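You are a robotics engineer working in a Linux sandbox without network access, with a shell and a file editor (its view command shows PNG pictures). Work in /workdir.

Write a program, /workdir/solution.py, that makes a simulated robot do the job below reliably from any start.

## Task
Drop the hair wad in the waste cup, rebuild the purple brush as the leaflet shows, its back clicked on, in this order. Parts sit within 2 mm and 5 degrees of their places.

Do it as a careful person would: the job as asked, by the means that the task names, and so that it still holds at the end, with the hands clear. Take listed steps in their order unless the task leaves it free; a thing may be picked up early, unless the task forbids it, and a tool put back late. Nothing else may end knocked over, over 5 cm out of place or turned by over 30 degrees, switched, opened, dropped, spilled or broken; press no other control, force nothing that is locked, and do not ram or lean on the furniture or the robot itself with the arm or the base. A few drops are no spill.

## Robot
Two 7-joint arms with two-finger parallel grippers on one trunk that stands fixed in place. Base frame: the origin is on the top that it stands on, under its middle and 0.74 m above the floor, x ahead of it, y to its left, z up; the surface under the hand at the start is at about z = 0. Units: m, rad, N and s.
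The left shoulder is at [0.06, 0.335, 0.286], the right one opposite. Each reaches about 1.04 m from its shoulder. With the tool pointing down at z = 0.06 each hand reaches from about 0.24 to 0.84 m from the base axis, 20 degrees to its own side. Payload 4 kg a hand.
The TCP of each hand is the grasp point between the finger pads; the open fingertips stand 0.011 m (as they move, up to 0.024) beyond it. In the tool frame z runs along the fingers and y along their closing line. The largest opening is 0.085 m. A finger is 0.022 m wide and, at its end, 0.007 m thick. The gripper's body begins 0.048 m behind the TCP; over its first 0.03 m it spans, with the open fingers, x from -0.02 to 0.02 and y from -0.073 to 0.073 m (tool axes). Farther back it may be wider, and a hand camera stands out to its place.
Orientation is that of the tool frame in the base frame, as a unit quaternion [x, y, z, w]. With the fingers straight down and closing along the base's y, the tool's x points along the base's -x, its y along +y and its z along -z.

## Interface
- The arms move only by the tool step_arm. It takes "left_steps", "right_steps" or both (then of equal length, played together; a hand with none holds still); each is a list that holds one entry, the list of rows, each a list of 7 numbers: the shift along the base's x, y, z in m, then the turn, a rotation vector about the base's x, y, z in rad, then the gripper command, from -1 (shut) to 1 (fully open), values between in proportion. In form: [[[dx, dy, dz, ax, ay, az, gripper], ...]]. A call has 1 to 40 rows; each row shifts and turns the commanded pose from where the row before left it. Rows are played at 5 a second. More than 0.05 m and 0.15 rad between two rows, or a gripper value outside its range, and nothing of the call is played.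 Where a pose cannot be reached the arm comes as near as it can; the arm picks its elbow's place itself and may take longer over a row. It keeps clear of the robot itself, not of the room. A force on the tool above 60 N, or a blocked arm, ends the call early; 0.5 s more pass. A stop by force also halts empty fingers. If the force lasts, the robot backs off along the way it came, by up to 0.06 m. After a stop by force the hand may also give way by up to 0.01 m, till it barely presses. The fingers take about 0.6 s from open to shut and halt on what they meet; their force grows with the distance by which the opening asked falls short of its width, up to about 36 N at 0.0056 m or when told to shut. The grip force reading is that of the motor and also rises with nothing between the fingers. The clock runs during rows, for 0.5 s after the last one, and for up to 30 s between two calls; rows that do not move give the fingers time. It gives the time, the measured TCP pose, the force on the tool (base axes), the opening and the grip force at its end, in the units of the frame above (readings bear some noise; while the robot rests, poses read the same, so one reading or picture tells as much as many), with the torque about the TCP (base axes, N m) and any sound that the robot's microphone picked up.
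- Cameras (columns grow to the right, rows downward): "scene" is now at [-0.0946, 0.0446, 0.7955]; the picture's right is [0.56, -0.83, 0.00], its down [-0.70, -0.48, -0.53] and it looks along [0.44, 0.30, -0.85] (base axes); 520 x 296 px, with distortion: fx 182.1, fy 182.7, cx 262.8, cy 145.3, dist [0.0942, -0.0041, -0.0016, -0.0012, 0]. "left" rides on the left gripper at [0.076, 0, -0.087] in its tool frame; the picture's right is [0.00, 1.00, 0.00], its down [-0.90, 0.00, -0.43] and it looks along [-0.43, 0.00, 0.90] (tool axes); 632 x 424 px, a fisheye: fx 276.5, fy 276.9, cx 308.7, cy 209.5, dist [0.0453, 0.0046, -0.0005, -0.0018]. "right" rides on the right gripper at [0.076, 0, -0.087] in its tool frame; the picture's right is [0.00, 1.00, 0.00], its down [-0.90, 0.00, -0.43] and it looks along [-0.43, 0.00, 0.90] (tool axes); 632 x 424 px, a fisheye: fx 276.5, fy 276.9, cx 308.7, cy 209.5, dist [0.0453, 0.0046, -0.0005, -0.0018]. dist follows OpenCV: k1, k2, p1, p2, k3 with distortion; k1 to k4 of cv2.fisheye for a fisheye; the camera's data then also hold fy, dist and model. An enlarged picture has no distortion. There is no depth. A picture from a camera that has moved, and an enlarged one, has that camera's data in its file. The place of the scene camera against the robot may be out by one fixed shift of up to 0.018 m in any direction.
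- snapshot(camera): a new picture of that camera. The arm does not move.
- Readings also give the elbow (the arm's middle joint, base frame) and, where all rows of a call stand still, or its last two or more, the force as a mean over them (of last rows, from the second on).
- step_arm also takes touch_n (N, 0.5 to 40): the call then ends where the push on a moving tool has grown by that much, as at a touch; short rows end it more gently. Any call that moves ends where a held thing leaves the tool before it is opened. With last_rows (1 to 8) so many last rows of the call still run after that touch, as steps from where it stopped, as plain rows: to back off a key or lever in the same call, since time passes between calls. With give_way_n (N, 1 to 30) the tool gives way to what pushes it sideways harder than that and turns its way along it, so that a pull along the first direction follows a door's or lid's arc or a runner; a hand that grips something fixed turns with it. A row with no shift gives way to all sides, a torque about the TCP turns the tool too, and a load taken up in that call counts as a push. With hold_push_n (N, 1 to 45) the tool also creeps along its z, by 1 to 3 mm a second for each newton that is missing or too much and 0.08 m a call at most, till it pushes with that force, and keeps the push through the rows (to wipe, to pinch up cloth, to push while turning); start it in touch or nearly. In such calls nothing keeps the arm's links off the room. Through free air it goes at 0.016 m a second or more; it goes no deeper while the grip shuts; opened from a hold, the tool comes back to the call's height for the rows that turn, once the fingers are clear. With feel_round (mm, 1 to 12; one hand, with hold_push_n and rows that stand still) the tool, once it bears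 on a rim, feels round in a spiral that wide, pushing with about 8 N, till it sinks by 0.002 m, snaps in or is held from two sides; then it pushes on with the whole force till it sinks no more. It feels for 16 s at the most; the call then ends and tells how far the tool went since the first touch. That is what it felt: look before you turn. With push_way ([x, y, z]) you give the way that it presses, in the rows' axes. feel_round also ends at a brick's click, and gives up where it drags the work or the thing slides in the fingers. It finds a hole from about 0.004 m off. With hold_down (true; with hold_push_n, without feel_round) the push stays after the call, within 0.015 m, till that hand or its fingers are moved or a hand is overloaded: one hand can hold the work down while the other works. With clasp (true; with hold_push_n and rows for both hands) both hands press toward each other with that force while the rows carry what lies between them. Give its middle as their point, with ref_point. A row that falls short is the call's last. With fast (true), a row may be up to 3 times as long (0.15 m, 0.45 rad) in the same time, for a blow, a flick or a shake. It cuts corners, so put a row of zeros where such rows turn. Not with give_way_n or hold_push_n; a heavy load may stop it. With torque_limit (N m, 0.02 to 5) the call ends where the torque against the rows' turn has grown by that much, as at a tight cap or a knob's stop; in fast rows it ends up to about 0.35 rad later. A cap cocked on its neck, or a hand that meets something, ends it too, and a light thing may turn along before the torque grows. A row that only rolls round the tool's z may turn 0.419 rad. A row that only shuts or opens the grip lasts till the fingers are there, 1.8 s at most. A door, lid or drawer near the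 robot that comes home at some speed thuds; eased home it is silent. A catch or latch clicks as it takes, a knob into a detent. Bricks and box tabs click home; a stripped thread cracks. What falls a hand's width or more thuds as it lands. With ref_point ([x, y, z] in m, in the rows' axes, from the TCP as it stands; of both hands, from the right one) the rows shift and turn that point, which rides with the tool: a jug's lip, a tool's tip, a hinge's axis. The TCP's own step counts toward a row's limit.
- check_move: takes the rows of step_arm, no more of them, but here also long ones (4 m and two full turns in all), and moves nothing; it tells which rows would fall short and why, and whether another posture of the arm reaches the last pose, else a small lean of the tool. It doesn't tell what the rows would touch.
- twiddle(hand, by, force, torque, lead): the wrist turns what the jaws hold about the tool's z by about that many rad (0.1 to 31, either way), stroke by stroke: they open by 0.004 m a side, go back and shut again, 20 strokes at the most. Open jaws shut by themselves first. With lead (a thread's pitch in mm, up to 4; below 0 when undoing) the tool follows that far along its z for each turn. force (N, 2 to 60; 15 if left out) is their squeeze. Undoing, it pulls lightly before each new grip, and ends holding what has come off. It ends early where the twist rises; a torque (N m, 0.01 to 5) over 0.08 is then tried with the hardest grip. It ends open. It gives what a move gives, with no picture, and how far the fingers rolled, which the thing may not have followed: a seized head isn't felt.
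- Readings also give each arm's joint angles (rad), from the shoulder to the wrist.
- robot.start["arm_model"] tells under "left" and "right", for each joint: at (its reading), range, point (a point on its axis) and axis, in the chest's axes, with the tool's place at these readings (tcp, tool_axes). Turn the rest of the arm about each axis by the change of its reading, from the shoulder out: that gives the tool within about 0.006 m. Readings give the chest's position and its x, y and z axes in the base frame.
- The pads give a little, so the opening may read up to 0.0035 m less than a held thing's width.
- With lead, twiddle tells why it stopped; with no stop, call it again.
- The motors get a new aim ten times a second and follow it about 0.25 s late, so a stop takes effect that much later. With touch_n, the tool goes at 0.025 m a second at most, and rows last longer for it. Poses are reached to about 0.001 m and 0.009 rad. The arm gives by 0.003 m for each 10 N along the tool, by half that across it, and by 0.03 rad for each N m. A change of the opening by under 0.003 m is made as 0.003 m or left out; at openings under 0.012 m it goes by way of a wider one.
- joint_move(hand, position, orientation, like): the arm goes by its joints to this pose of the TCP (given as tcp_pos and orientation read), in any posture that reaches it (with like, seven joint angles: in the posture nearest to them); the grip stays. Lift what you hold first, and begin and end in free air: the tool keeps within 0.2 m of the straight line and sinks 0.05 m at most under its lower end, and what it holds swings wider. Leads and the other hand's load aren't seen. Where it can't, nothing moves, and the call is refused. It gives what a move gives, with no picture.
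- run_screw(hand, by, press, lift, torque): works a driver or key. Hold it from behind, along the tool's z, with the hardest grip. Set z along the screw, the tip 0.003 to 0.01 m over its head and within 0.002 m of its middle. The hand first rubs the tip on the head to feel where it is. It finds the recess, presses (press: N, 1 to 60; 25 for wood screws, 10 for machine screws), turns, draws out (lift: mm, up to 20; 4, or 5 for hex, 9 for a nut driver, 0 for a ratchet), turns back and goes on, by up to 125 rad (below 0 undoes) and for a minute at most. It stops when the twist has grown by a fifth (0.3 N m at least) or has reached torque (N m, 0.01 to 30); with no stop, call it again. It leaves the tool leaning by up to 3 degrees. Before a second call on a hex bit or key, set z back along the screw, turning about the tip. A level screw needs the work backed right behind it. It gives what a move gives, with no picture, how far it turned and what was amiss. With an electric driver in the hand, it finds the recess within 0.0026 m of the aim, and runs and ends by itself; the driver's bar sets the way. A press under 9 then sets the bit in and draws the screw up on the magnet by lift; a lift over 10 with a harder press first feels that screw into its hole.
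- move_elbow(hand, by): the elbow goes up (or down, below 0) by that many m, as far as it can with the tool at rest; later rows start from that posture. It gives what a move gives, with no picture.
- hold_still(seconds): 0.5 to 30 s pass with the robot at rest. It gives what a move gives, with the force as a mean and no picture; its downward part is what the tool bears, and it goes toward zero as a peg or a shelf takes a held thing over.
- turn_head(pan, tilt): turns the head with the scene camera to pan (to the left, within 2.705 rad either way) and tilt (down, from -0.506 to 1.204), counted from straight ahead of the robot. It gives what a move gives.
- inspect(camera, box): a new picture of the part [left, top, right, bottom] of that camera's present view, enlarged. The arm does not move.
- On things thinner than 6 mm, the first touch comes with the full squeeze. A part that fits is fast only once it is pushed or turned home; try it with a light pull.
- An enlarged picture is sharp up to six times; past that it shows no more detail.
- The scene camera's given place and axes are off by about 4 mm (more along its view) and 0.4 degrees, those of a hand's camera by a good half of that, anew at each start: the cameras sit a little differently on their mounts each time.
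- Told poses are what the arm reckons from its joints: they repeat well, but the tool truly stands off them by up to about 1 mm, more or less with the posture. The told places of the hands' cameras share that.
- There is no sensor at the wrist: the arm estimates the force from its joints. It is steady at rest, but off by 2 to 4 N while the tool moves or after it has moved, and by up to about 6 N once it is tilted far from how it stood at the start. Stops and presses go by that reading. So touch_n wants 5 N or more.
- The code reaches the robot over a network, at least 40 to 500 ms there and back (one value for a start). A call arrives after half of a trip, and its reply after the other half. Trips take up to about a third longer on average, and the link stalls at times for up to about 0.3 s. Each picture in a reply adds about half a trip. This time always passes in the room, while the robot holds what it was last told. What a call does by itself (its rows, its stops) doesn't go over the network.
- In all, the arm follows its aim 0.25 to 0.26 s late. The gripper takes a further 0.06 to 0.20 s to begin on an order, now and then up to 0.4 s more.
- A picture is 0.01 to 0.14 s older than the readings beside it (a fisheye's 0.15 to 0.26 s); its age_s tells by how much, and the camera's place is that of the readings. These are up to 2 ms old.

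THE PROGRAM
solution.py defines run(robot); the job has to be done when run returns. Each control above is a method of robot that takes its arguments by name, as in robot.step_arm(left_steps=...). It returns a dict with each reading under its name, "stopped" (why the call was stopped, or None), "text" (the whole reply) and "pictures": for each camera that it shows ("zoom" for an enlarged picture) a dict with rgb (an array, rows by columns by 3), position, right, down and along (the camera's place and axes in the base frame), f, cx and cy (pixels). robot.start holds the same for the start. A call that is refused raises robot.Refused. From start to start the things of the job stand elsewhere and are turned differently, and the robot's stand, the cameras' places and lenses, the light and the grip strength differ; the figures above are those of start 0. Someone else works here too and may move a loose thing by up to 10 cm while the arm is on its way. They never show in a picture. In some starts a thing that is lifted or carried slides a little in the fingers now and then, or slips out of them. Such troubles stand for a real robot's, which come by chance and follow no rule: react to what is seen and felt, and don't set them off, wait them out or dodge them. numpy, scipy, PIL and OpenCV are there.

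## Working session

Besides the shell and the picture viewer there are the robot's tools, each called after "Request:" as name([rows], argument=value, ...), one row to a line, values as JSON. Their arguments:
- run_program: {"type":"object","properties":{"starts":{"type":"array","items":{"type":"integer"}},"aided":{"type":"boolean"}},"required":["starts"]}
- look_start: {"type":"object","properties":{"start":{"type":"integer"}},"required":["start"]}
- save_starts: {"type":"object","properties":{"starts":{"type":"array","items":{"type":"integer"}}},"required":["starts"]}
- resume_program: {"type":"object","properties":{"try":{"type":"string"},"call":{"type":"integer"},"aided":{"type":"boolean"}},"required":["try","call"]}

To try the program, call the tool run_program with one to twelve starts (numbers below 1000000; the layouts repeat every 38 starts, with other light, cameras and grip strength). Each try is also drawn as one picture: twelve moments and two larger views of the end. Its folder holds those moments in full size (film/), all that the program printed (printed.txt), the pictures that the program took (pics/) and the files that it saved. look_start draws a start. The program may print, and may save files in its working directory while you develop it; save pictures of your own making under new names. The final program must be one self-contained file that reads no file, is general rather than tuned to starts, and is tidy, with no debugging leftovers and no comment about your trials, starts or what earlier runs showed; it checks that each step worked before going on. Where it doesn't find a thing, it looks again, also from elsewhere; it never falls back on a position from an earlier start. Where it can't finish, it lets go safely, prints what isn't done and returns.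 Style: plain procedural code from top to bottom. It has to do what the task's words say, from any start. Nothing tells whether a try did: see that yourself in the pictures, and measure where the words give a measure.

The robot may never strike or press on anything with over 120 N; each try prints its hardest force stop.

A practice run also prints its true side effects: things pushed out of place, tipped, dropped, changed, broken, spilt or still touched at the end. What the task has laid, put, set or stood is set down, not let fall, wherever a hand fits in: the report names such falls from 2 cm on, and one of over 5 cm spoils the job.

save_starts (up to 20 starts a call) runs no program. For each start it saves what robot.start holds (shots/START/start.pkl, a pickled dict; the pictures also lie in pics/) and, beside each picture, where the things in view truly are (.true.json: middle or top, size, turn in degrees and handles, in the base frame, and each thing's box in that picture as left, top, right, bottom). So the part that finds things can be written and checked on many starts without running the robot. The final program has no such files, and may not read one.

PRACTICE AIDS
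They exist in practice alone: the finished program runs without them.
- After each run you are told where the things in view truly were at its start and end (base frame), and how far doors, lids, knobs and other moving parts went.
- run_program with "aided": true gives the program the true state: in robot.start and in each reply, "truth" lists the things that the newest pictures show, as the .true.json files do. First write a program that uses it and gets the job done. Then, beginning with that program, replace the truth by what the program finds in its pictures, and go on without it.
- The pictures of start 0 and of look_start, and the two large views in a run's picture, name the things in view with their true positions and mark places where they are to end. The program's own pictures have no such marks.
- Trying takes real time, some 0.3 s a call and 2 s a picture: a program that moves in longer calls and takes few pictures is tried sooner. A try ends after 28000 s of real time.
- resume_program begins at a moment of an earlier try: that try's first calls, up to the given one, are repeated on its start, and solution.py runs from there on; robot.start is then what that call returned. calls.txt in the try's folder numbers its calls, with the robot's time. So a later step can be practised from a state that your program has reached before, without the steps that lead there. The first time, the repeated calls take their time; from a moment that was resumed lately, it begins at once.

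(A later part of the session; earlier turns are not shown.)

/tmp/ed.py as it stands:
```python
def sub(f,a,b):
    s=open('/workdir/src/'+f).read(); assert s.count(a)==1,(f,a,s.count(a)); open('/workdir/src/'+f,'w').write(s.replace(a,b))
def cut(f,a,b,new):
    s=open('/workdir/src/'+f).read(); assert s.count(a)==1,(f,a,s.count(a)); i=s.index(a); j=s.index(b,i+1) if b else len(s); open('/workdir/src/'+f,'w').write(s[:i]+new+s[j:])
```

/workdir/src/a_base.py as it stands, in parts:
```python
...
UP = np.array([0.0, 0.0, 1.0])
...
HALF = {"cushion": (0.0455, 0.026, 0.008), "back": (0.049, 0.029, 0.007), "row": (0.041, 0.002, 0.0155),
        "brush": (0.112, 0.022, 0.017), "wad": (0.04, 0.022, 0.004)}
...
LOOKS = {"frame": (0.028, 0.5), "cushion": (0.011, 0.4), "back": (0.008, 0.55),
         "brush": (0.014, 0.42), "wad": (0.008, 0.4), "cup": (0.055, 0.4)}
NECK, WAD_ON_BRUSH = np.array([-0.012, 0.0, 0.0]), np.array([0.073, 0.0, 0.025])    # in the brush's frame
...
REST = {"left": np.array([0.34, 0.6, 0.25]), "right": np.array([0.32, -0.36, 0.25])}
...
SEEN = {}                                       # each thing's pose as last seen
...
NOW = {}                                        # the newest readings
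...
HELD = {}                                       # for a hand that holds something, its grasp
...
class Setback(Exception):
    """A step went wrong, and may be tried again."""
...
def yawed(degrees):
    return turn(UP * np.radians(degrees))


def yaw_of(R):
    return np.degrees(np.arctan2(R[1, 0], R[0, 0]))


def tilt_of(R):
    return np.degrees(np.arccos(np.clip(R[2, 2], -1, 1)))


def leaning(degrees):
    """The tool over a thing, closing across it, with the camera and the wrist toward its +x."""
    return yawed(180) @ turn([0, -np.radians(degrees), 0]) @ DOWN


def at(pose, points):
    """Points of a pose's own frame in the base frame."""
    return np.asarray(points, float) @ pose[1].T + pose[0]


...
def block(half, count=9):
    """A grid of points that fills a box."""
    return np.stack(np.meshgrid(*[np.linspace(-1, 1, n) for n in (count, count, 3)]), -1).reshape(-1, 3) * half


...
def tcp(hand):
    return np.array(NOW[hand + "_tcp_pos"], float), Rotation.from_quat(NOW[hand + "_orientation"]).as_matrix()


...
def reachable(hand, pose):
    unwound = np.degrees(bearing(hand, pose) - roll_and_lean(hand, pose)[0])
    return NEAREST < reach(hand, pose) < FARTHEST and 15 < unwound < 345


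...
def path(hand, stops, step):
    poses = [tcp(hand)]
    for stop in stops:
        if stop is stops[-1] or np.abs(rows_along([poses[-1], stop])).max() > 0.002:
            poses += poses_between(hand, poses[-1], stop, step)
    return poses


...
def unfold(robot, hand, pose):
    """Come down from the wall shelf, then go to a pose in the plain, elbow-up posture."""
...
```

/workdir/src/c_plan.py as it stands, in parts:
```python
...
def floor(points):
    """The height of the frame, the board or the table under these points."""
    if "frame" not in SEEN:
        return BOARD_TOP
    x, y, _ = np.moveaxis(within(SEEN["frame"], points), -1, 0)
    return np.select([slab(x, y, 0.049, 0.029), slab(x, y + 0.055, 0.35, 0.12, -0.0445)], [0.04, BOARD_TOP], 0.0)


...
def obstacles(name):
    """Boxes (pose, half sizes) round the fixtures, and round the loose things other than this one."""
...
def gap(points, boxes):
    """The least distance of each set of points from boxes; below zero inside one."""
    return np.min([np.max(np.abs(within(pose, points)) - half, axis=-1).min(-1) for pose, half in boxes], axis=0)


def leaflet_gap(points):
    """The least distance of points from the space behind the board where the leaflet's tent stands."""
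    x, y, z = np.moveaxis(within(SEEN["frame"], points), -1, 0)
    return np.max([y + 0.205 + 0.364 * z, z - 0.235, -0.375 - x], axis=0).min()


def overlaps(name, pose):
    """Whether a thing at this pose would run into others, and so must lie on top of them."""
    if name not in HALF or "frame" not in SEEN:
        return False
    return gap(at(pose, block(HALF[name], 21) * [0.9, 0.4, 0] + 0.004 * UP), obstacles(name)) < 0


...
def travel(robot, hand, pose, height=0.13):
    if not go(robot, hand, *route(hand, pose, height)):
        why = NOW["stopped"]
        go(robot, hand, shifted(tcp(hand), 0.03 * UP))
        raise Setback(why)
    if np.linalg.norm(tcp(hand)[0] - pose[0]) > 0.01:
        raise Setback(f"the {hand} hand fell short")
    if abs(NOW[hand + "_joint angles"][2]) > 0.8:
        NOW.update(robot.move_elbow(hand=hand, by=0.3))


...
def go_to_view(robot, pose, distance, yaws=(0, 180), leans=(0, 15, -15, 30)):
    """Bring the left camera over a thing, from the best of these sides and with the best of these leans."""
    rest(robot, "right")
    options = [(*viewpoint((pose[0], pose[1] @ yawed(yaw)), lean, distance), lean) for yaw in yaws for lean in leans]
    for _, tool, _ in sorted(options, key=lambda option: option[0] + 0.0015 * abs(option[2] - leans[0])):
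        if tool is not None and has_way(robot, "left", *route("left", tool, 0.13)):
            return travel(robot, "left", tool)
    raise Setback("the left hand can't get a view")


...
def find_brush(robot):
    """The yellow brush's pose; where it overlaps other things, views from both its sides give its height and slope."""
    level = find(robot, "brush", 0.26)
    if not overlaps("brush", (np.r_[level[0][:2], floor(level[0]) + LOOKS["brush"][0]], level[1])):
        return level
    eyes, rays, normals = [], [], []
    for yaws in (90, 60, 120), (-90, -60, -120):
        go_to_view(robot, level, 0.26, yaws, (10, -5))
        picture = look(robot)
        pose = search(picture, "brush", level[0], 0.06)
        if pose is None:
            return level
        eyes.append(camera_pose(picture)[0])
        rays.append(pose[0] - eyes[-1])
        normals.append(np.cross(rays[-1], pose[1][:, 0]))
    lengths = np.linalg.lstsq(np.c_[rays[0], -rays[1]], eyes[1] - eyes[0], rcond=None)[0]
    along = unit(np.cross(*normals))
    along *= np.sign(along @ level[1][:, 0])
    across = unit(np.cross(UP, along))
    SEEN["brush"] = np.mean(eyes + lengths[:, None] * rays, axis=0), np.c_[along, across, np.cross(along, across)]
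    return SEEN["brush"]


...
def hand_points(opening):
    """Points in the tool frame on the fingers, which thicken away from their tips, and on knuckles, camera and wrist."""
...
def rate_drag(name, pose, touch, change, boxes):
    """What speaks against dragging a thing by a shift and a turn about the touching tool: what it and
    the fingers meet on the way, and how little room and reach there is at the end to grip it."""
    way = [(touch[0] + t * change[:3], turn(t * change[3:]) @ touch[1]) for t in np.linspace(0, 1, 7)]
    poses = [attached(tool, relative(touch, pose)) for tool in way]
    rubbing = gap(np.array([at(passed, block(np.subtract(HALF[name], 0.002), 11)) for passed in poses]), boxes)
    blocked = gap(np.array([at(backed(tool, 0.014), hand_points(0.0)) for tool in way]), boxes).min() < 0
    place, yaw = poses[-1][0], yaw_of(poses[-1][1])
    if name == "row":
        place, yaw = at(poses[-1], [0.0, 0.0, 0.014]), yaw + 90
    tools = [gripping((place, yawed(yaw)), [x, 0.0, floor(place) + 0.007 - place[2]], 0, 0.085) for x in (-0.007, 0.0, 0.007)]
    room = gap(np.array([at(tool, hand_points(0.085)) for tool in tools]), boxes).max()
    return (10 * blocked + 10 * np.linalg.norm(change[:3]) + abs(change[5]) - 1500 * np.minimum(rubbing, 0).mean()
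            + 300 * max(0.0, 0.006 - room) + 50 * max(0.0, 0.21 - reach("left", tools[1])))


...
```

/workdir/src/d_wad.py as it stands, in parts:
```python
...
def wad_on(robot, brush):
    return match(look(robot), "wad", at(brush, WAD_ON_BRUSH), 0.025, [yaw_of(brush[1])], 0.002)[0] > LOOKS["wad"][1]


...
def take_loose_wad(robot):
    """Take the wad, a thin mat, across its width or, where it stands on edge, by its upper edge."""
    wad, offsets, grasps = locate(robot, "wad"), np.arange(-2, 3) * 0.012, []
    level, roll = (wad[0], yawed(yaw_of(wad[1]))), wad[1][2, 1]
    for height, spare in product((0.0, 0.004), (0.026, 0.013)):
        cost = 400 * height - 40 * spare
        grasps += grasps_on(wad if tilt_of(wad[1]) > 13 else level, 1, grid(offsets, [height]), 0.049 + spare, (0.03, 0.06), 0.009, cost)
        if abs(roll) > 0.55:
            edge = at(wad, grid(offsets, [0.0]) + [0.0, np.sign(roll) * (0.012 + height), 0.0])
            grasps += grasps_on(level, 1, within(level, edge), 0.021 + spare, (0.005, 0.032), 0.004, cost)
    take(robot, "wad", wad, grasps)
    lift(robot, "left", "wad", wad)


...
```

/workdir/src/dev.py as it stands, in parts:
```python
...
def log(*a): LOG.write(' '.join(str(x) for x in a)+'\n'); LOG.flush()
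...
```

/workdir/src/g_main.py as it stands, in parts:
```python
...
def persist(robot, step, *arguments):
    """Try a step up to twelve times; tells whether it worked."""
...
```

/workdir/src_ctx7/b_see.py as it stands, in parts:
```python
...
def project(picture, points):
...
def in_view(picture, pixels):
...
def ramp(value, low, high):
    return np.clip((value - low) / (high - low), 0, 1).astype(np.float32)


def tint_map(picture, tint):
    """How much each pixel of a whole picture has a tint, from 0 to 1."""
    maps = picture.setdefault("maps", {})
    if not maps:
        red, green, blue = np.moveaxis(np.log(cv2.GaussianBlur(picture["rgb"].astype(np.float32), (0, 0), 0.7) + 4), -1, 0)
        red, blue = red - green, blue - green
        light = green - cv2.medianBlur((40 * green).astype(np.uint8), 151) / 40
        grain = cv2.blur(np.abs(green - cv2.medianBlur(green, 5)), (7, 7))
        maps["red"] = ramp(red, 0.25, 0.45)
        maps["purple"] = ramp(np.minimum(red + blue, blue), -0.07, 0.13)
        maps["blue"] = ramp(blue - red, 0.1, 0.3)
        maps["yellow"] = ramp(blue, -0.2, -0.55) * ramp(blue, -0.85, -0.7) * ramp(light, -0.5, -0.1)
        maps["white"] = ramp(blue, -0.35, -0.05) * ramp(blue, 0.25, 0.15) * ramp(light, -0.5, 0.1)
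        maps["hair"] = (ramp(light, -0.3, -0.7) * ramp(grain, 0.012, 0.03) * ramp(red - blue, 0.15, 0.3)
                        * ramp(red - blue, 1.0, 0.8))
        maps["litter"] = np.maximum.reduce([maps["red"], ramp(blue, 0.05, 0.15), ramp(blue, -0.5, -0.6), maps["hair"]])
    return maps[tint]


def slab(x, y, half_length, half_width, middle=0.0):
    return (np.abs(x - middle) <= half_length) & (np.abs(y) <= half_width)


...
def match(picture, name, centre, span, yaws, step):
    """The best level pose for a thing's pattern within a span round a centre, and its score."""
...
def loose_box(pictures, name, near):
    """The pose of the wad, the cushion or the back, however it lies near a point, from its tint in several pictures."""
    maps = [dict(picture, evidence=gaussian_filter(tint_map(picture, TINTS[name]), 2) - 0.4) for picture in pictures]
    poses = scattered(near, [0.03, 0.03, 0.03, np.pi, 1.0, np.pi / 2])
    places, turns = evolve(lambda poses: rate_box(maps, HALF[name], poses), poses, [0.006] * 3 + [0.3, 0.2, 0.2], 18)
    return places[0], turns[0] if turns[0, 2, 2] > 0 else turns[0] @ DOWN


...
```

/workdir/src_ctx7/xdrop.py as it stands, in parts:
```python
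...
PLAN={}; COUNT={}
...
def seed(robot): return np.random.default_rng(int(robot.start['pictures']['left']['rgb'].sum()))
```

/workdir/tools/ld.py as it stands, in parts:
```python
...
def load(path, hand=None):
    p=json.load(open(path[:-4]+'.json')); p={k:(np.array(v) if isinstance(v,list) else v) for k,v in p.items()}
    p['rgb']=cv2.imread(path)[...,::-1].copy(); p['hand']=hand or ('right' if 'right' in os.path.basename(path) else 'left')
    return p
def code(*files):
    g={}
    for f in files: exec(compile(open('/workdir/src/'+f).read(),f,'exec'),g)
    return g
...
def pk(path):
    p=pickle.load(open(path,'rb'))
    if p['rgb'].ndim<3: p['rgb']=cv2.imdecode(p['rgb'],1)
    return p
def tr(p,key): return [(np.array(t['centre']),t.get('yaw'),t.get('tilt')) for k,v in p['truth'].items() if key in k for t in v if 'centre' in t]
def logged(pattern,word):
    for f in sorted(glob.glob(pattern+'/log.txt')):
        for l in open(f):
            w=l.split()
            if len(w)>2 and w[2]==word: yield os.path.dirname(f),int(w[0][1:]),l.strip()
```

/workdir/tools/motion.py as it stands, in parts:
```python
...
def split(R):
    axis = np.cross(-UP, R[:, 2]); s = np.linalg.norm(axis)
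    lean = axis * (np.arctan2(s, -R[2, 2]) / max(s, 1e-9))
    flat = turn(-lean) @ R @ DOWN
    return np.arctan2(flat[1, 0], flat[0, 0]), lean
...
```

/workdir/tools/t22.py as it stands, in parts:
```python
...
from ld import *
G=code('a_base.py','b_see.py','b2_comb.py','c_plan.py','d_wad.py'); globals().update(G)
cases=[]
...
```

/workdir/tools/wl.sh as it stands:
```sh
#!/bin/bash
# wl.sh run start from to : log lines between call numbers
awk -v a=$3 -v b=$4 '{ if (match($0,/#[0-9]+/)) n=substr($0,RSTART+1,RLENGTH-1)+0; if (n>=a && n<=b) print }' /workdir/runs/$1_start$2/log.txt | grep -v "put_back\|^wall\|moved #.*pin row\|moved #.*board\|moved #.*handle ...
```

View /workdir/view/a.png

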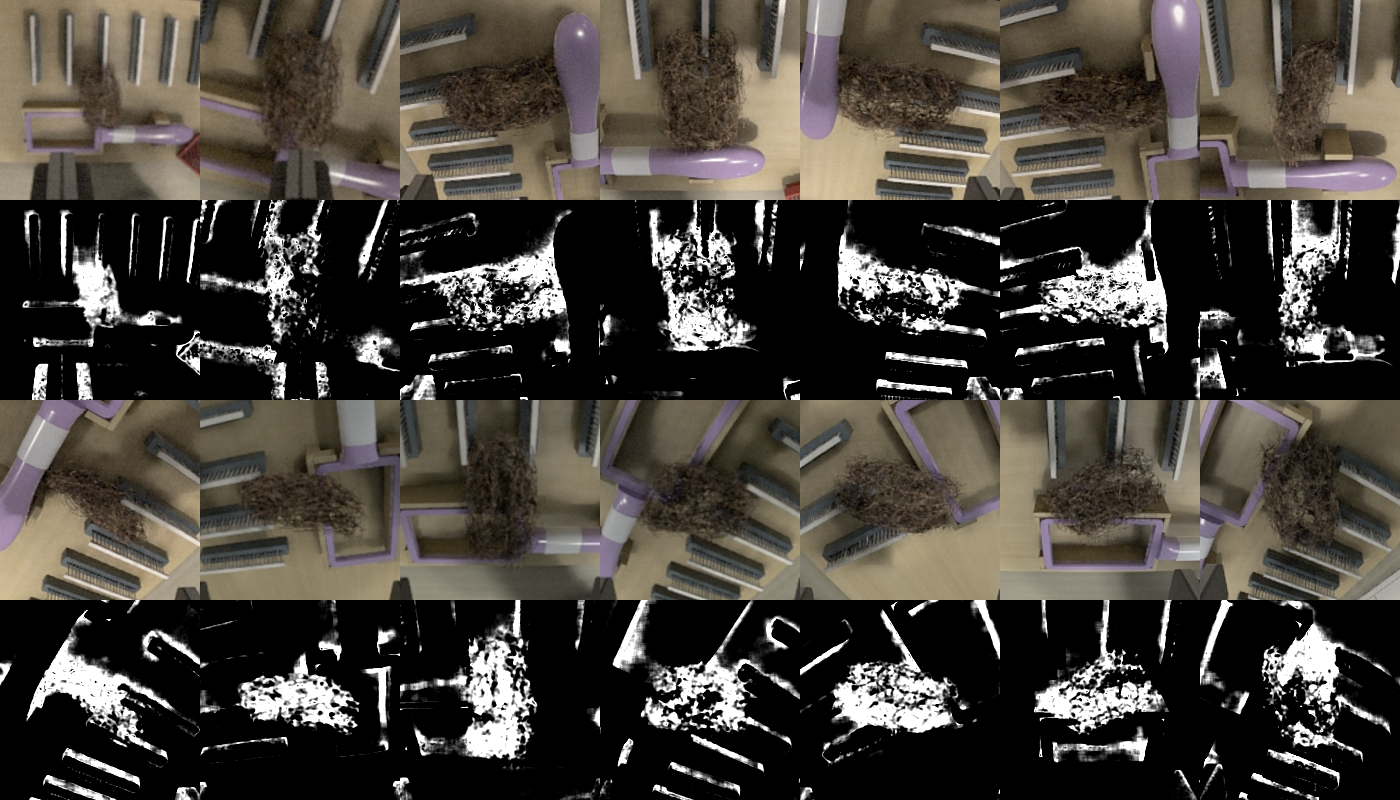

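```bash
cd /workdir; cat > tools/t24.py <<'E'
import sys; sys.path.insert(0,'/workdir/tools')
from ld import *
globals().update(code('a_base.py','b_see.py','b2_comb.py','c_plan.py'))
def feats(p):
    rgb=p['rgb'].astype(np.float32)
    def L(s): return np.moveaxis(np.log(cv2.GaussianBlur(rgb,(0,0),s)+4),-1,0)
    r,g,b=L(0.7); R,G,B=L(2.0)
    med=lambda x,k:(cv2.medianBlur(np.clip(k*x+128,0,255).astype(np.uint8),151).astype(np.float32)-128)/k
    gx,gy=cv2.Sobel(g,cv2.CV_32F,1,0)/8,cv2.Sobel(g,cv2.CV_32F,0,1)/8
    a,c,d=[cv2.GaussianBlur(x,(0,0),2.0) for x in (gx*gx,gx*gy,gy*gy)]
    root=np.sqrt((a-d)**2+4*c*c); lo,hi=np.sqrt(np.maximum(a+d-root,0)/2),np.sqrt((a+d+root)/2)
    grain=cv2.blur(np.abs(g-cv2.medianBlur(g,5)),(7,7))
    return dict(red=R-G,blue=B-G,dred=R-G-med(R-G,200),dblue=B-G-med(B-G,200),light=G-cv2.medianBlur((40*g).astype(np.uint8),151)/40,lo=np.log(lo+1e-3),hi=np.log(hi+1e-3),grain=np.log(grain+1e-3),G=G,old=cv2.GaussianBlur(tint_map(p,'hair'),(0,0),2))
if __name__=='__main__':
    X=[];Y=[];D=[];rng=np.random.default_rng(0)
    fs=sorted(glob.glob('runs/03[45]*/p*.pkl')+glob.glob('runs/02[456]*/p*.pkl')); rng.shuffle(fs); n=0
    for f in fs:
        p=pk(f)
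        if p.get('model')!='fisheye' or not tr(p,'wad'): continue
        T=tr(p,'wad')[0]; c=T[0]-[0,0,0.005*(T[2]<90)]
        dist=np.linalg.norm(c-p['position']); q=project(p,c)
        if not in_view(p,q) or T[0][2]>0.07 or (tr(p,'cup') and np.linalg.norm(tr(p,'cup')[0][0][:2]-c[:2])<0.05): continue
        if not 60<q[1]<300: continue
        F=feats(p); names=list(F); A=np.stack(list(F.values()),-1)
        pos=np.int32(project(p,c+(rng.uniform(-1,1,(150,3))*[0.025,0.008,0])@yawed(T[1]).T))
        neg=rng.uniform(-1,1,(3000,3))*[0.2,0.2,0]; neg=np.int32(project(p,c*[1,1,0]+neg)); neg=neg[in_view(p,neg)&(np.linalg.norm(neg-q,axis=1)>0.052*p['f']/dist)]
        for P,y in ((pos[in_view(p,pos)],1),(neg,0)): X.append(A[P[:,1],P[:,0]]); Y+= [y]*len(P); D+=[dist]*len(P)
        n+=1
        if n>=260: break
    pickle.dump((names,np.concatenate(X),np.array(Y),np.array(D)),open('/tmp/hair.pkl','wb')); print(n)
E
python3 tools/t24.py; python3 - <<'E'
import pickle,numpy as np
names,X,Y,D=pickle.load(open('/tmp/hair.pkl','rb'))
for lab,m in (('near',D<0.27),('far',D>=0.27)):
    print(lab,(m&(Y==1)).sum()//150)
    for i,n in enumerate(names): print('  %6s'%n,np.round(np.percentile(X[m&(Y==1),i],[3,10,50,90,97]),2),np.round(np.percentile(X[m&(Y==0),i],[3,10,50,90,97]),2))
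E
```

```text
260
near 150
     red [0.09 0.13 0.19 0.28 0.31] [-0.14  0.02  0.07  0.16  0.2 ]
    blue [-0.38 -0.35 -0.27 -0.18 -0.14] [-0.43 -0.35 -0.19 -0.05  0.18]
    dred [0.01 0.04 0.1  0.15 0.18] [-0.17 -0.03  0.    0.06  0.09]
   dblue [-0.12 -0.09 -0.03  0.04  0.1 ] [-0.18 -0.11  0.    0.14  0.35]
   light [-1.65 -1.34 -0.9  -0.43 -0.19] [-1.05 -0.58  0.03  0.28  0.51]
      lo [-3.39 -3.18 -2.7  -2.18 -1.98] [-5.66 -5.47 -4.8  -3.36 -2.64]
      hi [-2.96 -2.76 -2.27 -1.74 -1.52] [-5.24 -4.99 -3.93 -1.83 -1.41]
   grain [-3.37 -3.12 -2.61 -2.06 -1.85] [-5.75 -5.5  -4.85 -3.3  -2.59]
       G [2.33 2.67 3.33 3.76 3.92] [3.07 3.6  4.58 4.94 5.05]
     old [0.08 0.36 0.95 1.   1.  ] [0.   0.   0.   0.07 0.4 ]
far 109
     red [-0.18  0.09  0.2   0.26  0.29] [-0.03  0.02  0.09  0.17  0.22]
    blue [-0.37 -0.33 -0.27 -0.13  0.  ] [-0.43 -0.35 -0.2  -0.07  0.15]
    dred [-0.22 -0.02  0.1   0.16  0.18] [-0.12 -0.03  0.    0.07  0.13]
   dblue [-0.14 -0.11 -0.04  0.09  0.18] [-0.21 -0.13 -0.    0.13  0.34]
   light [-1.36 -1.23 -0.91 -0.47 -0.21] [-1.   -0.56  0.04  0.33  0.56]
      lo [-4.65 -3.43 -2.9  -2.45 -2.22] [-5.59 -5.35 -4.61 -3.13 -2.54]
      hi [-4.18 -3.01 -2.45 -1.91 -1.39] [-5.08 -4.79 -3.49 -1.69 -1.31]
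   grain [-4.64 -3.39 -2.78 -2.29 -1.99] [-5.66 -5.39 -4.67 -2.9  -2.33]
       G [2.95 3.21 3.57 3.87 4.11] [3.22 3.78 4.59 4.94 5.05]
     old [0.   0.22 0.97 1.   1.  ] [0.   0.   0.   0.15 0.49]
```

```bash
cd /workdir; cat > tools/t25.py <<'E'
import pickle,numpy as np
from scipy.optimize import minimize
names,X,Y,D=pickle.load(open('/tmp/hair.pkl','rb'))
rng=np.random.default_rng(0); keep=(Y==1)&(rng.random(len(Y))<0.4)|(Y==0)&(rng.random(len(Y))<0.15); X,Y,D=X[keep],Y[keep],D[keep]
F=dict(zip(names,X.T)); F['iso']=F['lo']-F['hi']; F['rpb']=F['red']+F['blue']; F['rmb']=F['red']-F['blue']; F['drpb']=F['dred']+F['dblue']; F['drmb']=F['dred']-F['dblue']
def loss(s): return np.mean((1-s[Y==1])**2)+8*np.mean(s[Y==0]**2)
print('old',loss(F['old']),np.mean(F['old'][Y==1]>.4),np.mean(F['old'][Y==0]>.4))
init={'lo':('lo',-3.9,-3.2),'iso':('iso',-1.2,-.7),'red':('red',.05,.14),'redhi':('red',.5,.35),'dred':('dred',-.02,.05),'light':('light',0,-.4),'rmb':('rmb',.15,.3),'rmbhi':('rmb',1,.8),'blue':('blue',-.05,-.15),'grain':('grain',-3.9,-3.2),'drpb':('drpb',-.1,0),'rpb':('rpb',-.25,-.18),'bluelo':('blue',-.6,-.45)}
def fit(keys):
    f=lambda v:np.prod([np.clip((F[init[k][0]]-v[2*i])/(v[2*i+1]-v[2*i]),0,1) for i,k in enumerate(keys)],0)
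    r=minimize(lambda v:loss(f(v)),[x for k in keys for x in init[k][1:]],method='Powell',options=dict(maxiter=4,xtol=1e-2)); s=f(r.x)
    return r.fun,np.mean(s[Y==1]>.4),np.mean(s[Y==0]>.4),np.round(r.x,2).reshape(-1,2).tolist()
for keys in (['lo','rmb','rmbhi','light'],['lo','red','redhi','light'],['lo','dred','redhi','light'],['lo','iso','red','redhi','light'],['lo','iso','dred','redhi','blue','light'],['lo','iso','rmb','rmbhi','light'],['lo','iso','rmb','rmbhi','rpb','light'],['grain','iso','rmb','rmbhi','light']):
    print(keys,*[np.round(x,3) if np.ndim(x)==0 else x for x in fit(keys)])
E
python3 tools/t25.py 2>&1 | grep -v Warn
```

```text
old 0.25971487107584385 0.8806613484302624 0.03575867455729256
['lo', 'rmb', 'rmbhi', 'light'] 0.212 0.882 0.02 [[-3.71, -3.16], [0.14, 0.39], [0.83, 0.63], [0.06, -0.74]]
['lo', 'red', 'redhi', 'light'] 0.228 0.889 0.022 [[-3.74, -3.12], [0.04, 0.16], [0.43, 0.34], [0.11, -0.78]]
['lo', 'dred', 'redhi', 'light'] 0.228 0.876 0.02 [[-3.75, -3.15], [-0.03, 0.08], [0.42, 0.34], [0.03, -0.67]]
['lo', 'iso', 'red', 'redhi', 'light'] 0.184 0.903 0.016 [[-3.88, -3.32], [-1.54, -0.55], [0.03, 0.15], [0.45, 0.34], [0.11, -0.65]]
['lo', 'iso', 'dred', 'redhi', 'blue', 'light'] 0.174 0.897 0.013 [[-3.92, -3.32], [-1.47, -0.59], [-0.03, 0.06], [0.45, 0.35], [-0.03, -0.15], [0.17, -0.55]]
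['lo', 'iso', 'rmb', 'rmbhi', 'light'] 0.177 0.903 0.015 [[-3.82, -3.32], [-1.62, -0.58], [0.12, 0.36], [0.86, 0.64], [0.09, -0.64]]
['lo', 'iso', 'rmb', 'rmbhi', 'rpb', 'light'] 0.155 0.904 0.011 [[-3.78, -3.45], [-1.7, -0.68], [0.13, 0.37], [0.8, 0.7], [-0.26, -0.12], [0.13, -0.53]]
['grain', 'iso', 'rmb', 'rmbhi', 'light'] 0.169 0.902 0.014 [[-3.92, -3.12], [-1.58, -0.62], [0.11, 0.36], [0.76, 0.7], [0.13, -0.6]]
```

```bash
cd /workdir; python3 - <<'E'
import sys; sys.path.insert(0,'tools')
from ed import *
cut('b_see.py','def tint_map','def slab','''def tangle(image):
    """How strong an image's fine grain is in its weakest direction, and that against the strongest, as logarithms."""
    dy, dx = np.gradient(image)
    both, aligned = gaussian_filter(dx ** 2 + dy ** 2, 2), np.abs(gaussian_filter((dx + 1j * dy) ** 2, 2))
    weakest, strongest = np.log(np.maximum([both - aligned, both + aligned], 1e-6) / 2) / 2
    return weakest, weakest - strongest


def tint_map(picture, tint):
    """How much each pixel of a whole picture has a tint, from 0 to 1."""
    maps = picture.setdefault("maps", {})
    if not maps:
        red, green, blue = np.moveaxis(np.log(cv2.GaussianBlur(picture["rgb"].astype(np.float32), (0, 0), 0.7) + 4), -1, 0)
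        red, blue = red - green, blue - green
        light = green - cv2.medianBlur((40 * green).astype(np.uint8), 151) / 40
        maps["red"] = ramp(red, 0.25, 0.45)
        maps["purple"] = ramp(np.minimum(red + blue, blue), -0.07, 0.13)
        maps["blue"] = ramp(blue - red, 0.1, 0.3)
        maps["yellow"] = ramp(blue, -0.2, -0.55) * ramp(blue, -0.85, -0.7) * ramp(light, -0.5, -0.1)
        maps["white"] = ramp(blue, -0.35, -0.05) * ramp(blue, 0.25, 0.15) * ramp(light, -0.5, 0.1)
        (grain, evenness), (warmth, flush, shade) = tangle(green), gaussian_filter([red - blue, red + blue, light], (0, 2, 2))
        maps["hair"] = (ramp(grain, -3.75, -3.35) * ramp(evenness, -1.6, -0.65) * ramp(shade, 0.13, -0.5)
                        * ramp(warmth, 0.13, 0.35) * ramp(warmth, 0.85, 0.7) * ramp(flush, -0.28, -0.14))
        maps["litter"] = np.maximum.reduce([maps["red"], ramp(blue, 0.05, 0.15), ramp(blue, -0.5, -0.6), maps["hair"]])
    return maps[tint]


''')
E
python3 tools/t23.py 035_start7:97:1 035_start7:101:1 035_start25:93:3 035_start25:219:3 035_start0:146:3 035_start10:116:3
cat > tools/t21.py <<'E'
import sys,time; sys.path.insert(0,'/workdir/tools')
from ld import *
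G=code('a_base.py','b_see.py','b2_comb.py','c_plan.py'); globals().update(G)
cases=[]
for d,n,l in logged('runs/03[45]*','locate'):
    ns=sorted(int(os.path.basename(f)[1:-4]) for f in glob.glob(d+'/p*.pkl')); cases.append((d[5:],l.split()[3],[m for m in ns if m<=n][-3:]))
cases=[cases[i] for i in [0,1,4,7,11,12,13,19,20,21,24,25,28]]+cases[32:]
E=[]
for d,name,ns in cases:
    ps=[pk(f'runs/{d}/p{n:03d}.pkl') for n in ns]; T=tr(ps[-1],'wad')[0]; SEEN.update(ps[-1]['seen'])
    pose=loose_box(ps,'wad',np.r_[T[0][:2]+0.008,0.03]); e=np.r_[(pose[0]-T[0]+0.0055*UP*np.cos(np.radians(T[2])))*1000,(yaw_of(pose[1])-T[1]+90)%180-90,tilt_of(pose[1])-min(T[2],180-T[2])]
    E.append(e); print(' ',d[2:],ns[-1],np.round(e),'pitch %.0f roll %.0f'%tuple(np.degrees(np.arcsin(pose[1][2,:2]))),T[2])
print(np.round(np.sqrt(np.mean(np.square(E),0)),1))
E
python3 tools/t21.py
```

```text
  4_start0 99 [ 1. -2. -5.  0.  3.] pitch -5 roll 22 160
  4_start0 133 [ 1.  0. -5.  2. -3.] pitch 7 roll 1 170
  4_start10 120 [1. 1. 0. 2. 6.] pitch -6 roll 4 2
  4_start10 207 [ 1.  0. -1. -0.  5.] pitch -6 roll -4 3
  4_start12 125 [  1.   2.  -0.   1. -12.] pitch -12 roll -47 62
  4_start16 121 [ 2.  2. -5.  0. -9.] pitch 2 roll 45 126
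  4_start2 120 [ 1.  1. -1. -1.  5.] pitch -5 roll 6 3
  4_start2 267 [ 2. -0. -1. -2.  9.] pitch 7 roll 9 2
  4_start22 94 [ -1.   2.  -2.  -3. -17.] pitch -1 roll -47 64
  4_start25 144 [ -3.  -1.  -1.   6. -12.] pitch -34 roll -23 55
  4_start25 231 [ 0. -1. -5.  6. -3.] pitch -36 roll -9 41
  4_start4 120 [ 4. -0. -2. -5.  4.] pitch -5 roll 2 2
  4_start4 212 [ 1.  1. -2.  1.  2.] pitch -2 roll 5 3
  5_start0 146 [ 2.  2. -4.  4.  7.] pitch -28 roll -16 154
  5_start0 180 [ 0.  3.  1. -5. -4.] pitch -34 roll 49 74
  5_start10 116 [ 4.  1.  2.  5. 10.] pitch 16 roll -11 9
  5_start10 151 [ -1.   5.  -3.  11. -11.] pitch 6 roll 50 61
  5_start25 93 [-1. -0. -1.  0.  1.] pitch 0 roll 5 4
  5_start25 126 [-2.  0. -1.  0. -1.] pitch 2 roll -1 3
  5_start25 155 [ 2. -0. -1. -0. -2.] pitch 1 roll -2 4
  5_start25 188 [ 2.  0. -1. -3.  1.] pitch -2 roll -5 4
  5_start25 219 [  1.  -3.  -6.  -2. -13.] pitch 7 roll -45 121
  5_start25 250 [  1.  -3.  -2.   0. -15.] pitch 2 roll -44 121
  5_start25 281 [  0.  -3.  -6.  -5. -19.] pitch 10 roll -36 124
  5_start4 95 [ 3. -1. -3. -1. -1.] pitch -38 roll 7 140
  5_start7 462 [-2. -0. -2. -6.  6.] pitch 9 roll 1 3
[1.8 1.9 3.  3.9 8.7]
```

View /workdir/view/a.png

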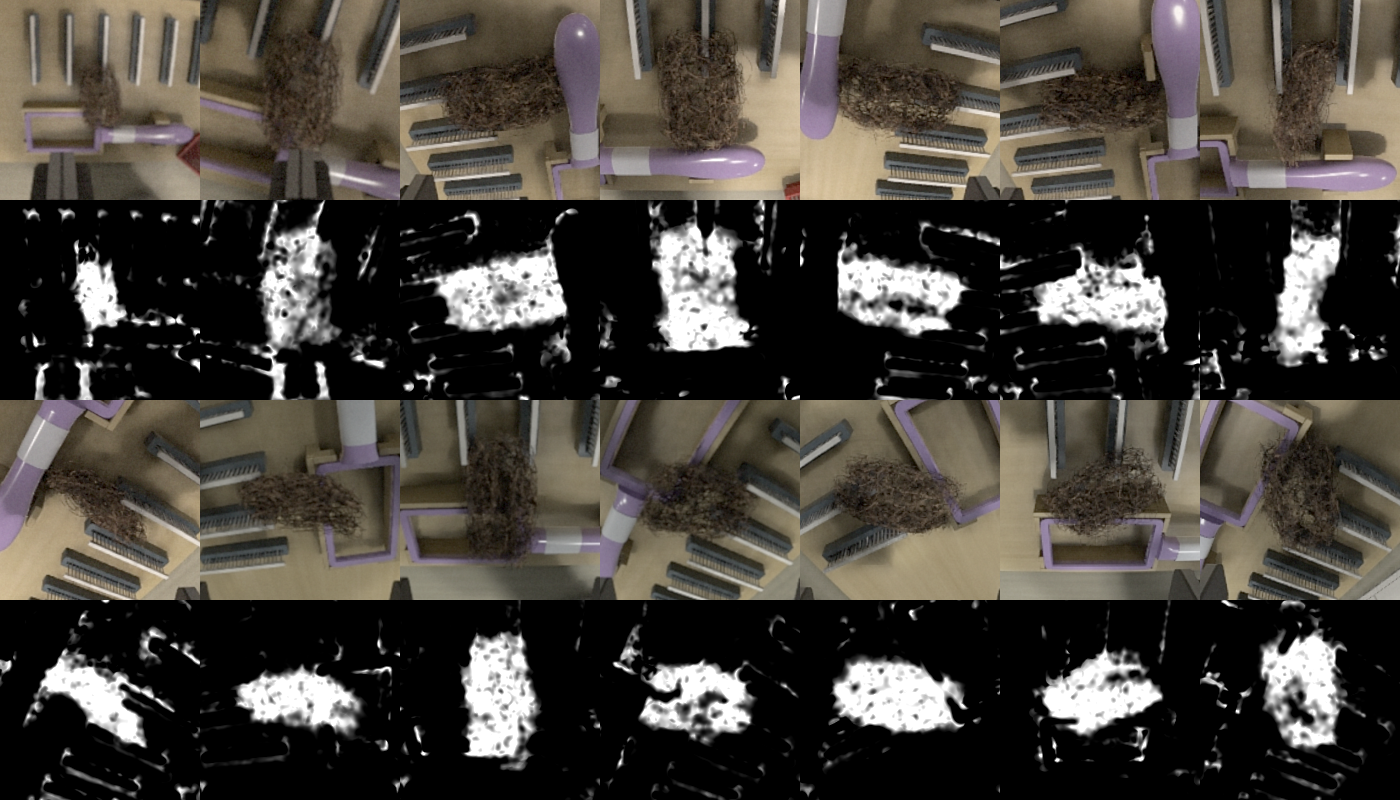

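```bash
cd /workdir; cat > tools/t26.py <<'E'
import sys,time; sys.path.insert(0,'/workdir/tools')
from ld import *
G=code('a_base.py','b_see.py','b2_comb.py','c_plan.py'); globals().update(G)
def last(d,n): return pk(d+'/p%03d.pkl'%max(m for m in (int(os.path.basename(f)[1:-4]) for f in glob.glob(d+'/p*.pkl')) if m<=n))
S=[]
for d,n,l in logged('runs/0[23]*','wad_on'):
    try: p=last(d,n)
    except Exception: continue
    if 'seen' not in p or 'brush' not in p['seen']: continue
    b=p['seen']['brush']; S.append((round(float(match(p,'wad',at(b,WAD_ON_BRUSH),0.025,[yaw_of(b[1])],0.002)[0]),2),l.split()[-1],d[5:]))
print('wad_on',sorted(S)[:5],len(S))
# brush without wad, survey scores, litter
N=[];L=[];W=[]
for d,n,l in logged('runs/03[45]*','find_brush'):
    p=last(d,n); T=tr(p,'hairbrush')[0]; w=tr(p,'wad')[0]
    if np.linalg.norm(w[0]-T[0])>0.1: b=(T[0],yawed(T[1])); N.append(round(float(match(p,'wad',at(b,WAD_ON_BRUSH),0.025,[T[1]],0.002)[0]),2))
print('bare brush',sorted(N)[-6:],len(N))
for d,n,l in list(logged('runs/0[23]*','free_spot'))[::3]:
    try: p=last(d,n)
    except Exception: continue
    spot=np.array(l.split('[')[1].strip(']').split(),float); px=project(p,spot+block((0.13,0.07,0),30))[None].astype(np.float32)
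    L.append((round(float((cv2.remap(tint_map(p,'hair'),px,None,1)*in_view(p,px)).mean()),4),d[5:],n))
print('litter',sorted(L)[-12:],len(L))
for s in range(38):
    st=pickle.load(open(f'shots/{s}/start.pkl','rb')); p=dict(st['pictures']['left']); d=json.load(open(f'shots/{s}/pics/000_left.true.json')); t=[t for t in (d['things'] if 'things' in d else list(d.values())[0]) if 'wad' in t['name']]
    if t: c=np.array(t[0]['centre']); W.append((round(float(match(p,'wad',c-0.007*UP,0.02,[t[0]['yaw']],0.002)[0]),2),round(float(match(p,'wad',np.array([.3,.25,.02]),0.2,range(0,180,30),0.004)[0]),2),s))
print('start views',sorted(W)[:8],max(w[1] for w in W))
E
python3 tools/t26.py
```

```text
wad_on [(0.09, '0.01', '024_start37'), (0.09, '0.02', '024_start37'), (0.09, '0.02', '024_start37'), (0.1, '0.01', '024_start37'), (0.1, '0.02', '024_start37')] 114
bare brush [0.23, 0.23, 0.25, 0.26, 0.27, 0.31] 22
litter [(0.0, '034_start4', 26), (0.0, '035_start0', 41), (0.0, '035_start10', 26), (0.0, '035_start2', 43), (0.0, '035_start2', 93), (0.0, '035_start25', 26), (0.0, '035_start7', 41), (0.0001, '027_start0', 183), (0.0001, '029_start7', 277), (0.0003, '027_start13', 256), (0.0005, '029_start7', 373), (0.0006, '027_start7', 180)] 86
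start views [(0.56, 0.14, 25), (0.62, 0.16, 18), (0.62, 0.31, 11), (0.66, 0.17, 23), (0.68, 0.07, 35), (0.68, 0.13, 22), (0.68, 0.15, 3), (0.68, 0.26, 7)] 0.31
```

```bash
cd /workdir; sed -i "s/print('wad_on',sorted(S)\[:5\],len(S))/print('wad_on',sorted(s for s in S if float(s[1])>0.3)[:6],len(S)); sys.exit()/" tools/t26.py; python3 tools/t26.py; W=230 tools/wl.sh 035 4 125 195 | grep -v "search"; W=230 tools/wl.sh 035 0 186 234 | grep -v search
```

```text
wad_on [(0.7, '0.57', '022_start21'), (0.7, '0.85', '024_start14'), (0.71, '0.61', '022_start8'), (0.71, '0.68', '025_start34'), (0.71, '0.80', '024_start8'), (0.72, '0.57', '024_start14')] 114
#125 t198 close_on left [413.6 -32.4 29.0] y-0.0 t179.7 w0.0195 cost 1.5 q[ 0.4  0.9 -0.6]
  #127 heard thud
#127 t0 INJECT brush 0.17 [287.9 75.2 94.7] y0.0 t179.6
#127 SETBACK in return_brush injected drop 
   moved #135 hairbrush [0.424, -0.032, 0.017] [0.316, 0.023, 0.013] -2.0 171
#140 t218 find_brush [288.6 24.5 14.0] y-177.0 t0.0 T[([316, 23, 13], -2.0, 171)]
#141 t218 best_grasp brush of 132: ('left', 1.5, '[300.6 25.1 28.9] y-177.0 t180.0', 0.009)
#146 t232 close_on left [300.3 25.1 28.5] y-177.0 t179.7 w0.0195 cost 1.5 q[ 0.9  0.6 -0.1]
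#152 t246 set_down left [289.3 615.0 40.5] y-0.0 t179.7
   moved #157 hairbrush [0.316, 0.023, 0.013] [0.274, 0.615, 0.025] 180.0 171
#162 t258 find_brush [280.0 613.0 26.0] y-179.0 t0.0 T[([274, 615, 25], 180.0, 171)]
#162 SETBACK in return_brush the yellow brush does not lie where it was put 
#166 t261 find_brush [279.0 613.0 26.0] y-179.0 t0.0 T[([274, 615, 25], 180.0, 171)]
#167 t261 best_grasp brush of 132: ('left', 1.5, '[291.0 613.2 40.9] y-179.0 t180.0', 0.009)
#171 t268 close_on left [292.0 613.4 40.8] y-179.0 t179.6 w0.0195 cost 1.5 q[-0.6  0.6  0.4]
#177 t282 set_down left [288.0 614.8 40.8] y0.0 t179.6
   moved #181 hairbrush [0.274, 0.615, 0.025] [0.308, 0.615, 0.029] -1.0 175
#181 t284 find_brush [306.0 616.0 26.0] y0.0 t0.0 T[([308, 615, 29], -1.0, 175)]
#181 t284 return_brush None
#194 t302 fit frame [246.2 469.9 39.9] y90.0 t0.0 share 0.96 [-1.3 -0.7  0.  -0.2 -0.3 -2.2] T[([245, 405, 43], -90.0, 0)]
   moved #191 hair wad [0.311, 0.443, 0.047] [0.28, 0.721, 0.151] 169.0 104
   moved #199 hair wad [0.28, 0.721, 0.151] [0.339, 0.726, 0.026] -163.0 170
#201 t366 wad_in_cup True T[([339, 726, 26], -163.0, 170)]
#201 t366 bin_wad None
#205 t373 find_brush [440.6 -31.0 14.0] y0.0 t0.0 T[([439, -30, 17], 0.0, 0)]
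#206 t373 best_grasp brush of 132: ('left', 1.5, '[428.6 -31.0 28.9] y-0.0 t180.0', 0.009)
#210 t381 close_on left [428.5 -31.2 29.4] y0.3 t180.0 w0.0197 cost 1.5 q[ 0.6  0.9 -0.3]
#216 t395 set_down left [288.9 613.8 41.4] y0.3 t180.0
   moved #220 hairbrush [0.439, -0.03, 0.017] [0.301, 0.614, 0.029] 0.0 0
#220 t398 find_brush [302.0 614.0 26.0] y1.0 t0.0 T[([301, 614, 29], 0.0, 0)]
#220 t398 return_brush None
#233 t418 fit frame [245.8 470.3 39.9] y90.0 t0.0 share 0.99 [-1.3 -2.1 -4.2 -1.2 -4.8  1.2] T[([245, 406, 43], -90.0, 0)]
```

```bash
cd /workdir; python3 - <<'E'
import sys; sys.path.insert(0,'tools')
from ed import *
sub('c_plan.py','''    if np.linalg.norm(tcp(hand)[0] - pose[0]) > 0.01:
        raise''','''    if np.linalg.norm(tcp(hand)[0] - pose[0]) > 0.01:
        if hand not in HELD:
            unfold(robot, hand, (REST[hand], leaning(0)))
        raise''')
sub('c_plan.py','''from the best of these sides and with the best of these leans."""''','''from the best of these sides and with the best of these leans.
    Tells whether the arm gets there."""''')
sub('c_plan.py','''            return travel(robot, "left", tool)
    raise Setback("the left hand can't get a view")''','''            travel(robot, "left", tool)
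            return True
    return False''')
sub('c_plan.py','''    if not overlaps("brush", (np.r_[level[0][:2], floor(level[0]) + LOOKS["brush"][0]], level[1])):
        return level''','''    if gap(at((np.r_[level[0][:2], floor(level[0]) + 0.025], level[1]), block((0.11, 0.02, 0.002), 31)), obstacles("brush")) > 0:
        return level''')
sub('c_plan.py','''        go_to_view(robot, level, 0.26, yaws, (10, -5))
        picture''','''        if not go_to_view(robot, level, 0.26, yaws, (10, -5)):
            return level
        picture''')
sub('c_plan.py','''hand_points(0.0)) for tool in way]), boxes).min() < 0
''','''hand_points(0.0)) for tool in way]), boxes).min() < 0
    blocked |= not all(reachable("left", tool) for tool in way) or leaflet_gap(at(poses[-1], block(HALF[name], 2))) < 0
''')
sub('d_wad.py','0.002)[0] > LOOKS["wad"][1]','0.002)[0] > 0.5')
sub('d_wad.py','tilt_of(wad[1]) > 13','tilt_of(wad[1]) > 15')
E
grep -n "def overlaps" -A6 src/c_plan.py
```

```text
47:def overlaps(name, pose):
48-    """Whether a thing at this pose would run into others, and so must lie on top of them."""
49-    if name not in HALF or "frame" not in SEEN:
50-        return False
51-    return gap(at(pose, block(HALF[name], 21) * [0.9, 0.4, 0] + 0.004 * UP), obstacles(name)) < 0
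52-
53-
```

```bash
cd /workdir; python3 - <<'E'
import sys; sys.path.insert(0,'tools')
from ed import *
sub('c_plan.py','''    if gap(at((np.r_[level[0][:2], floor(level[0]) + 0.025], level[1]), block((0.11, 0.02, 0.002), 31)), obstacles("brush")) > 0:
        return level''','''    resting = np.r_[level[0][:2], floor(level[0]) + 0.015], level[1]
    if gap(at(resting, block((0.11, 0.02, 0.011), 31)), obstacles("brush")) > 0:
        return level''')
E
cat > src/xd.py <<'E'
def run(robot):
    NOW.update(robot.start); home=[]; r=seed(robot)
    PLAN['w',1]=r.uniform(0.05,0.7)
    k=r.integers(1,3); PLAN['brush',k]=r.uniform(0.1,0.6)
    log(PLAN)
    ok=persist(robot,get_ready) and persist(robot,strip_brush,home) and persist(robot,bin_wad) and persist(robot,return_brush,home)
    persist(robot,clear_hands); print('ok',ok)
E
tools/build.sh g_main.py xdrop.py xd.py dev.py; timeout 300 python3 tools/mock.py 2>&1 | tail -2
```

```text
get_ready: the views of the frame don't agree
ok False
```

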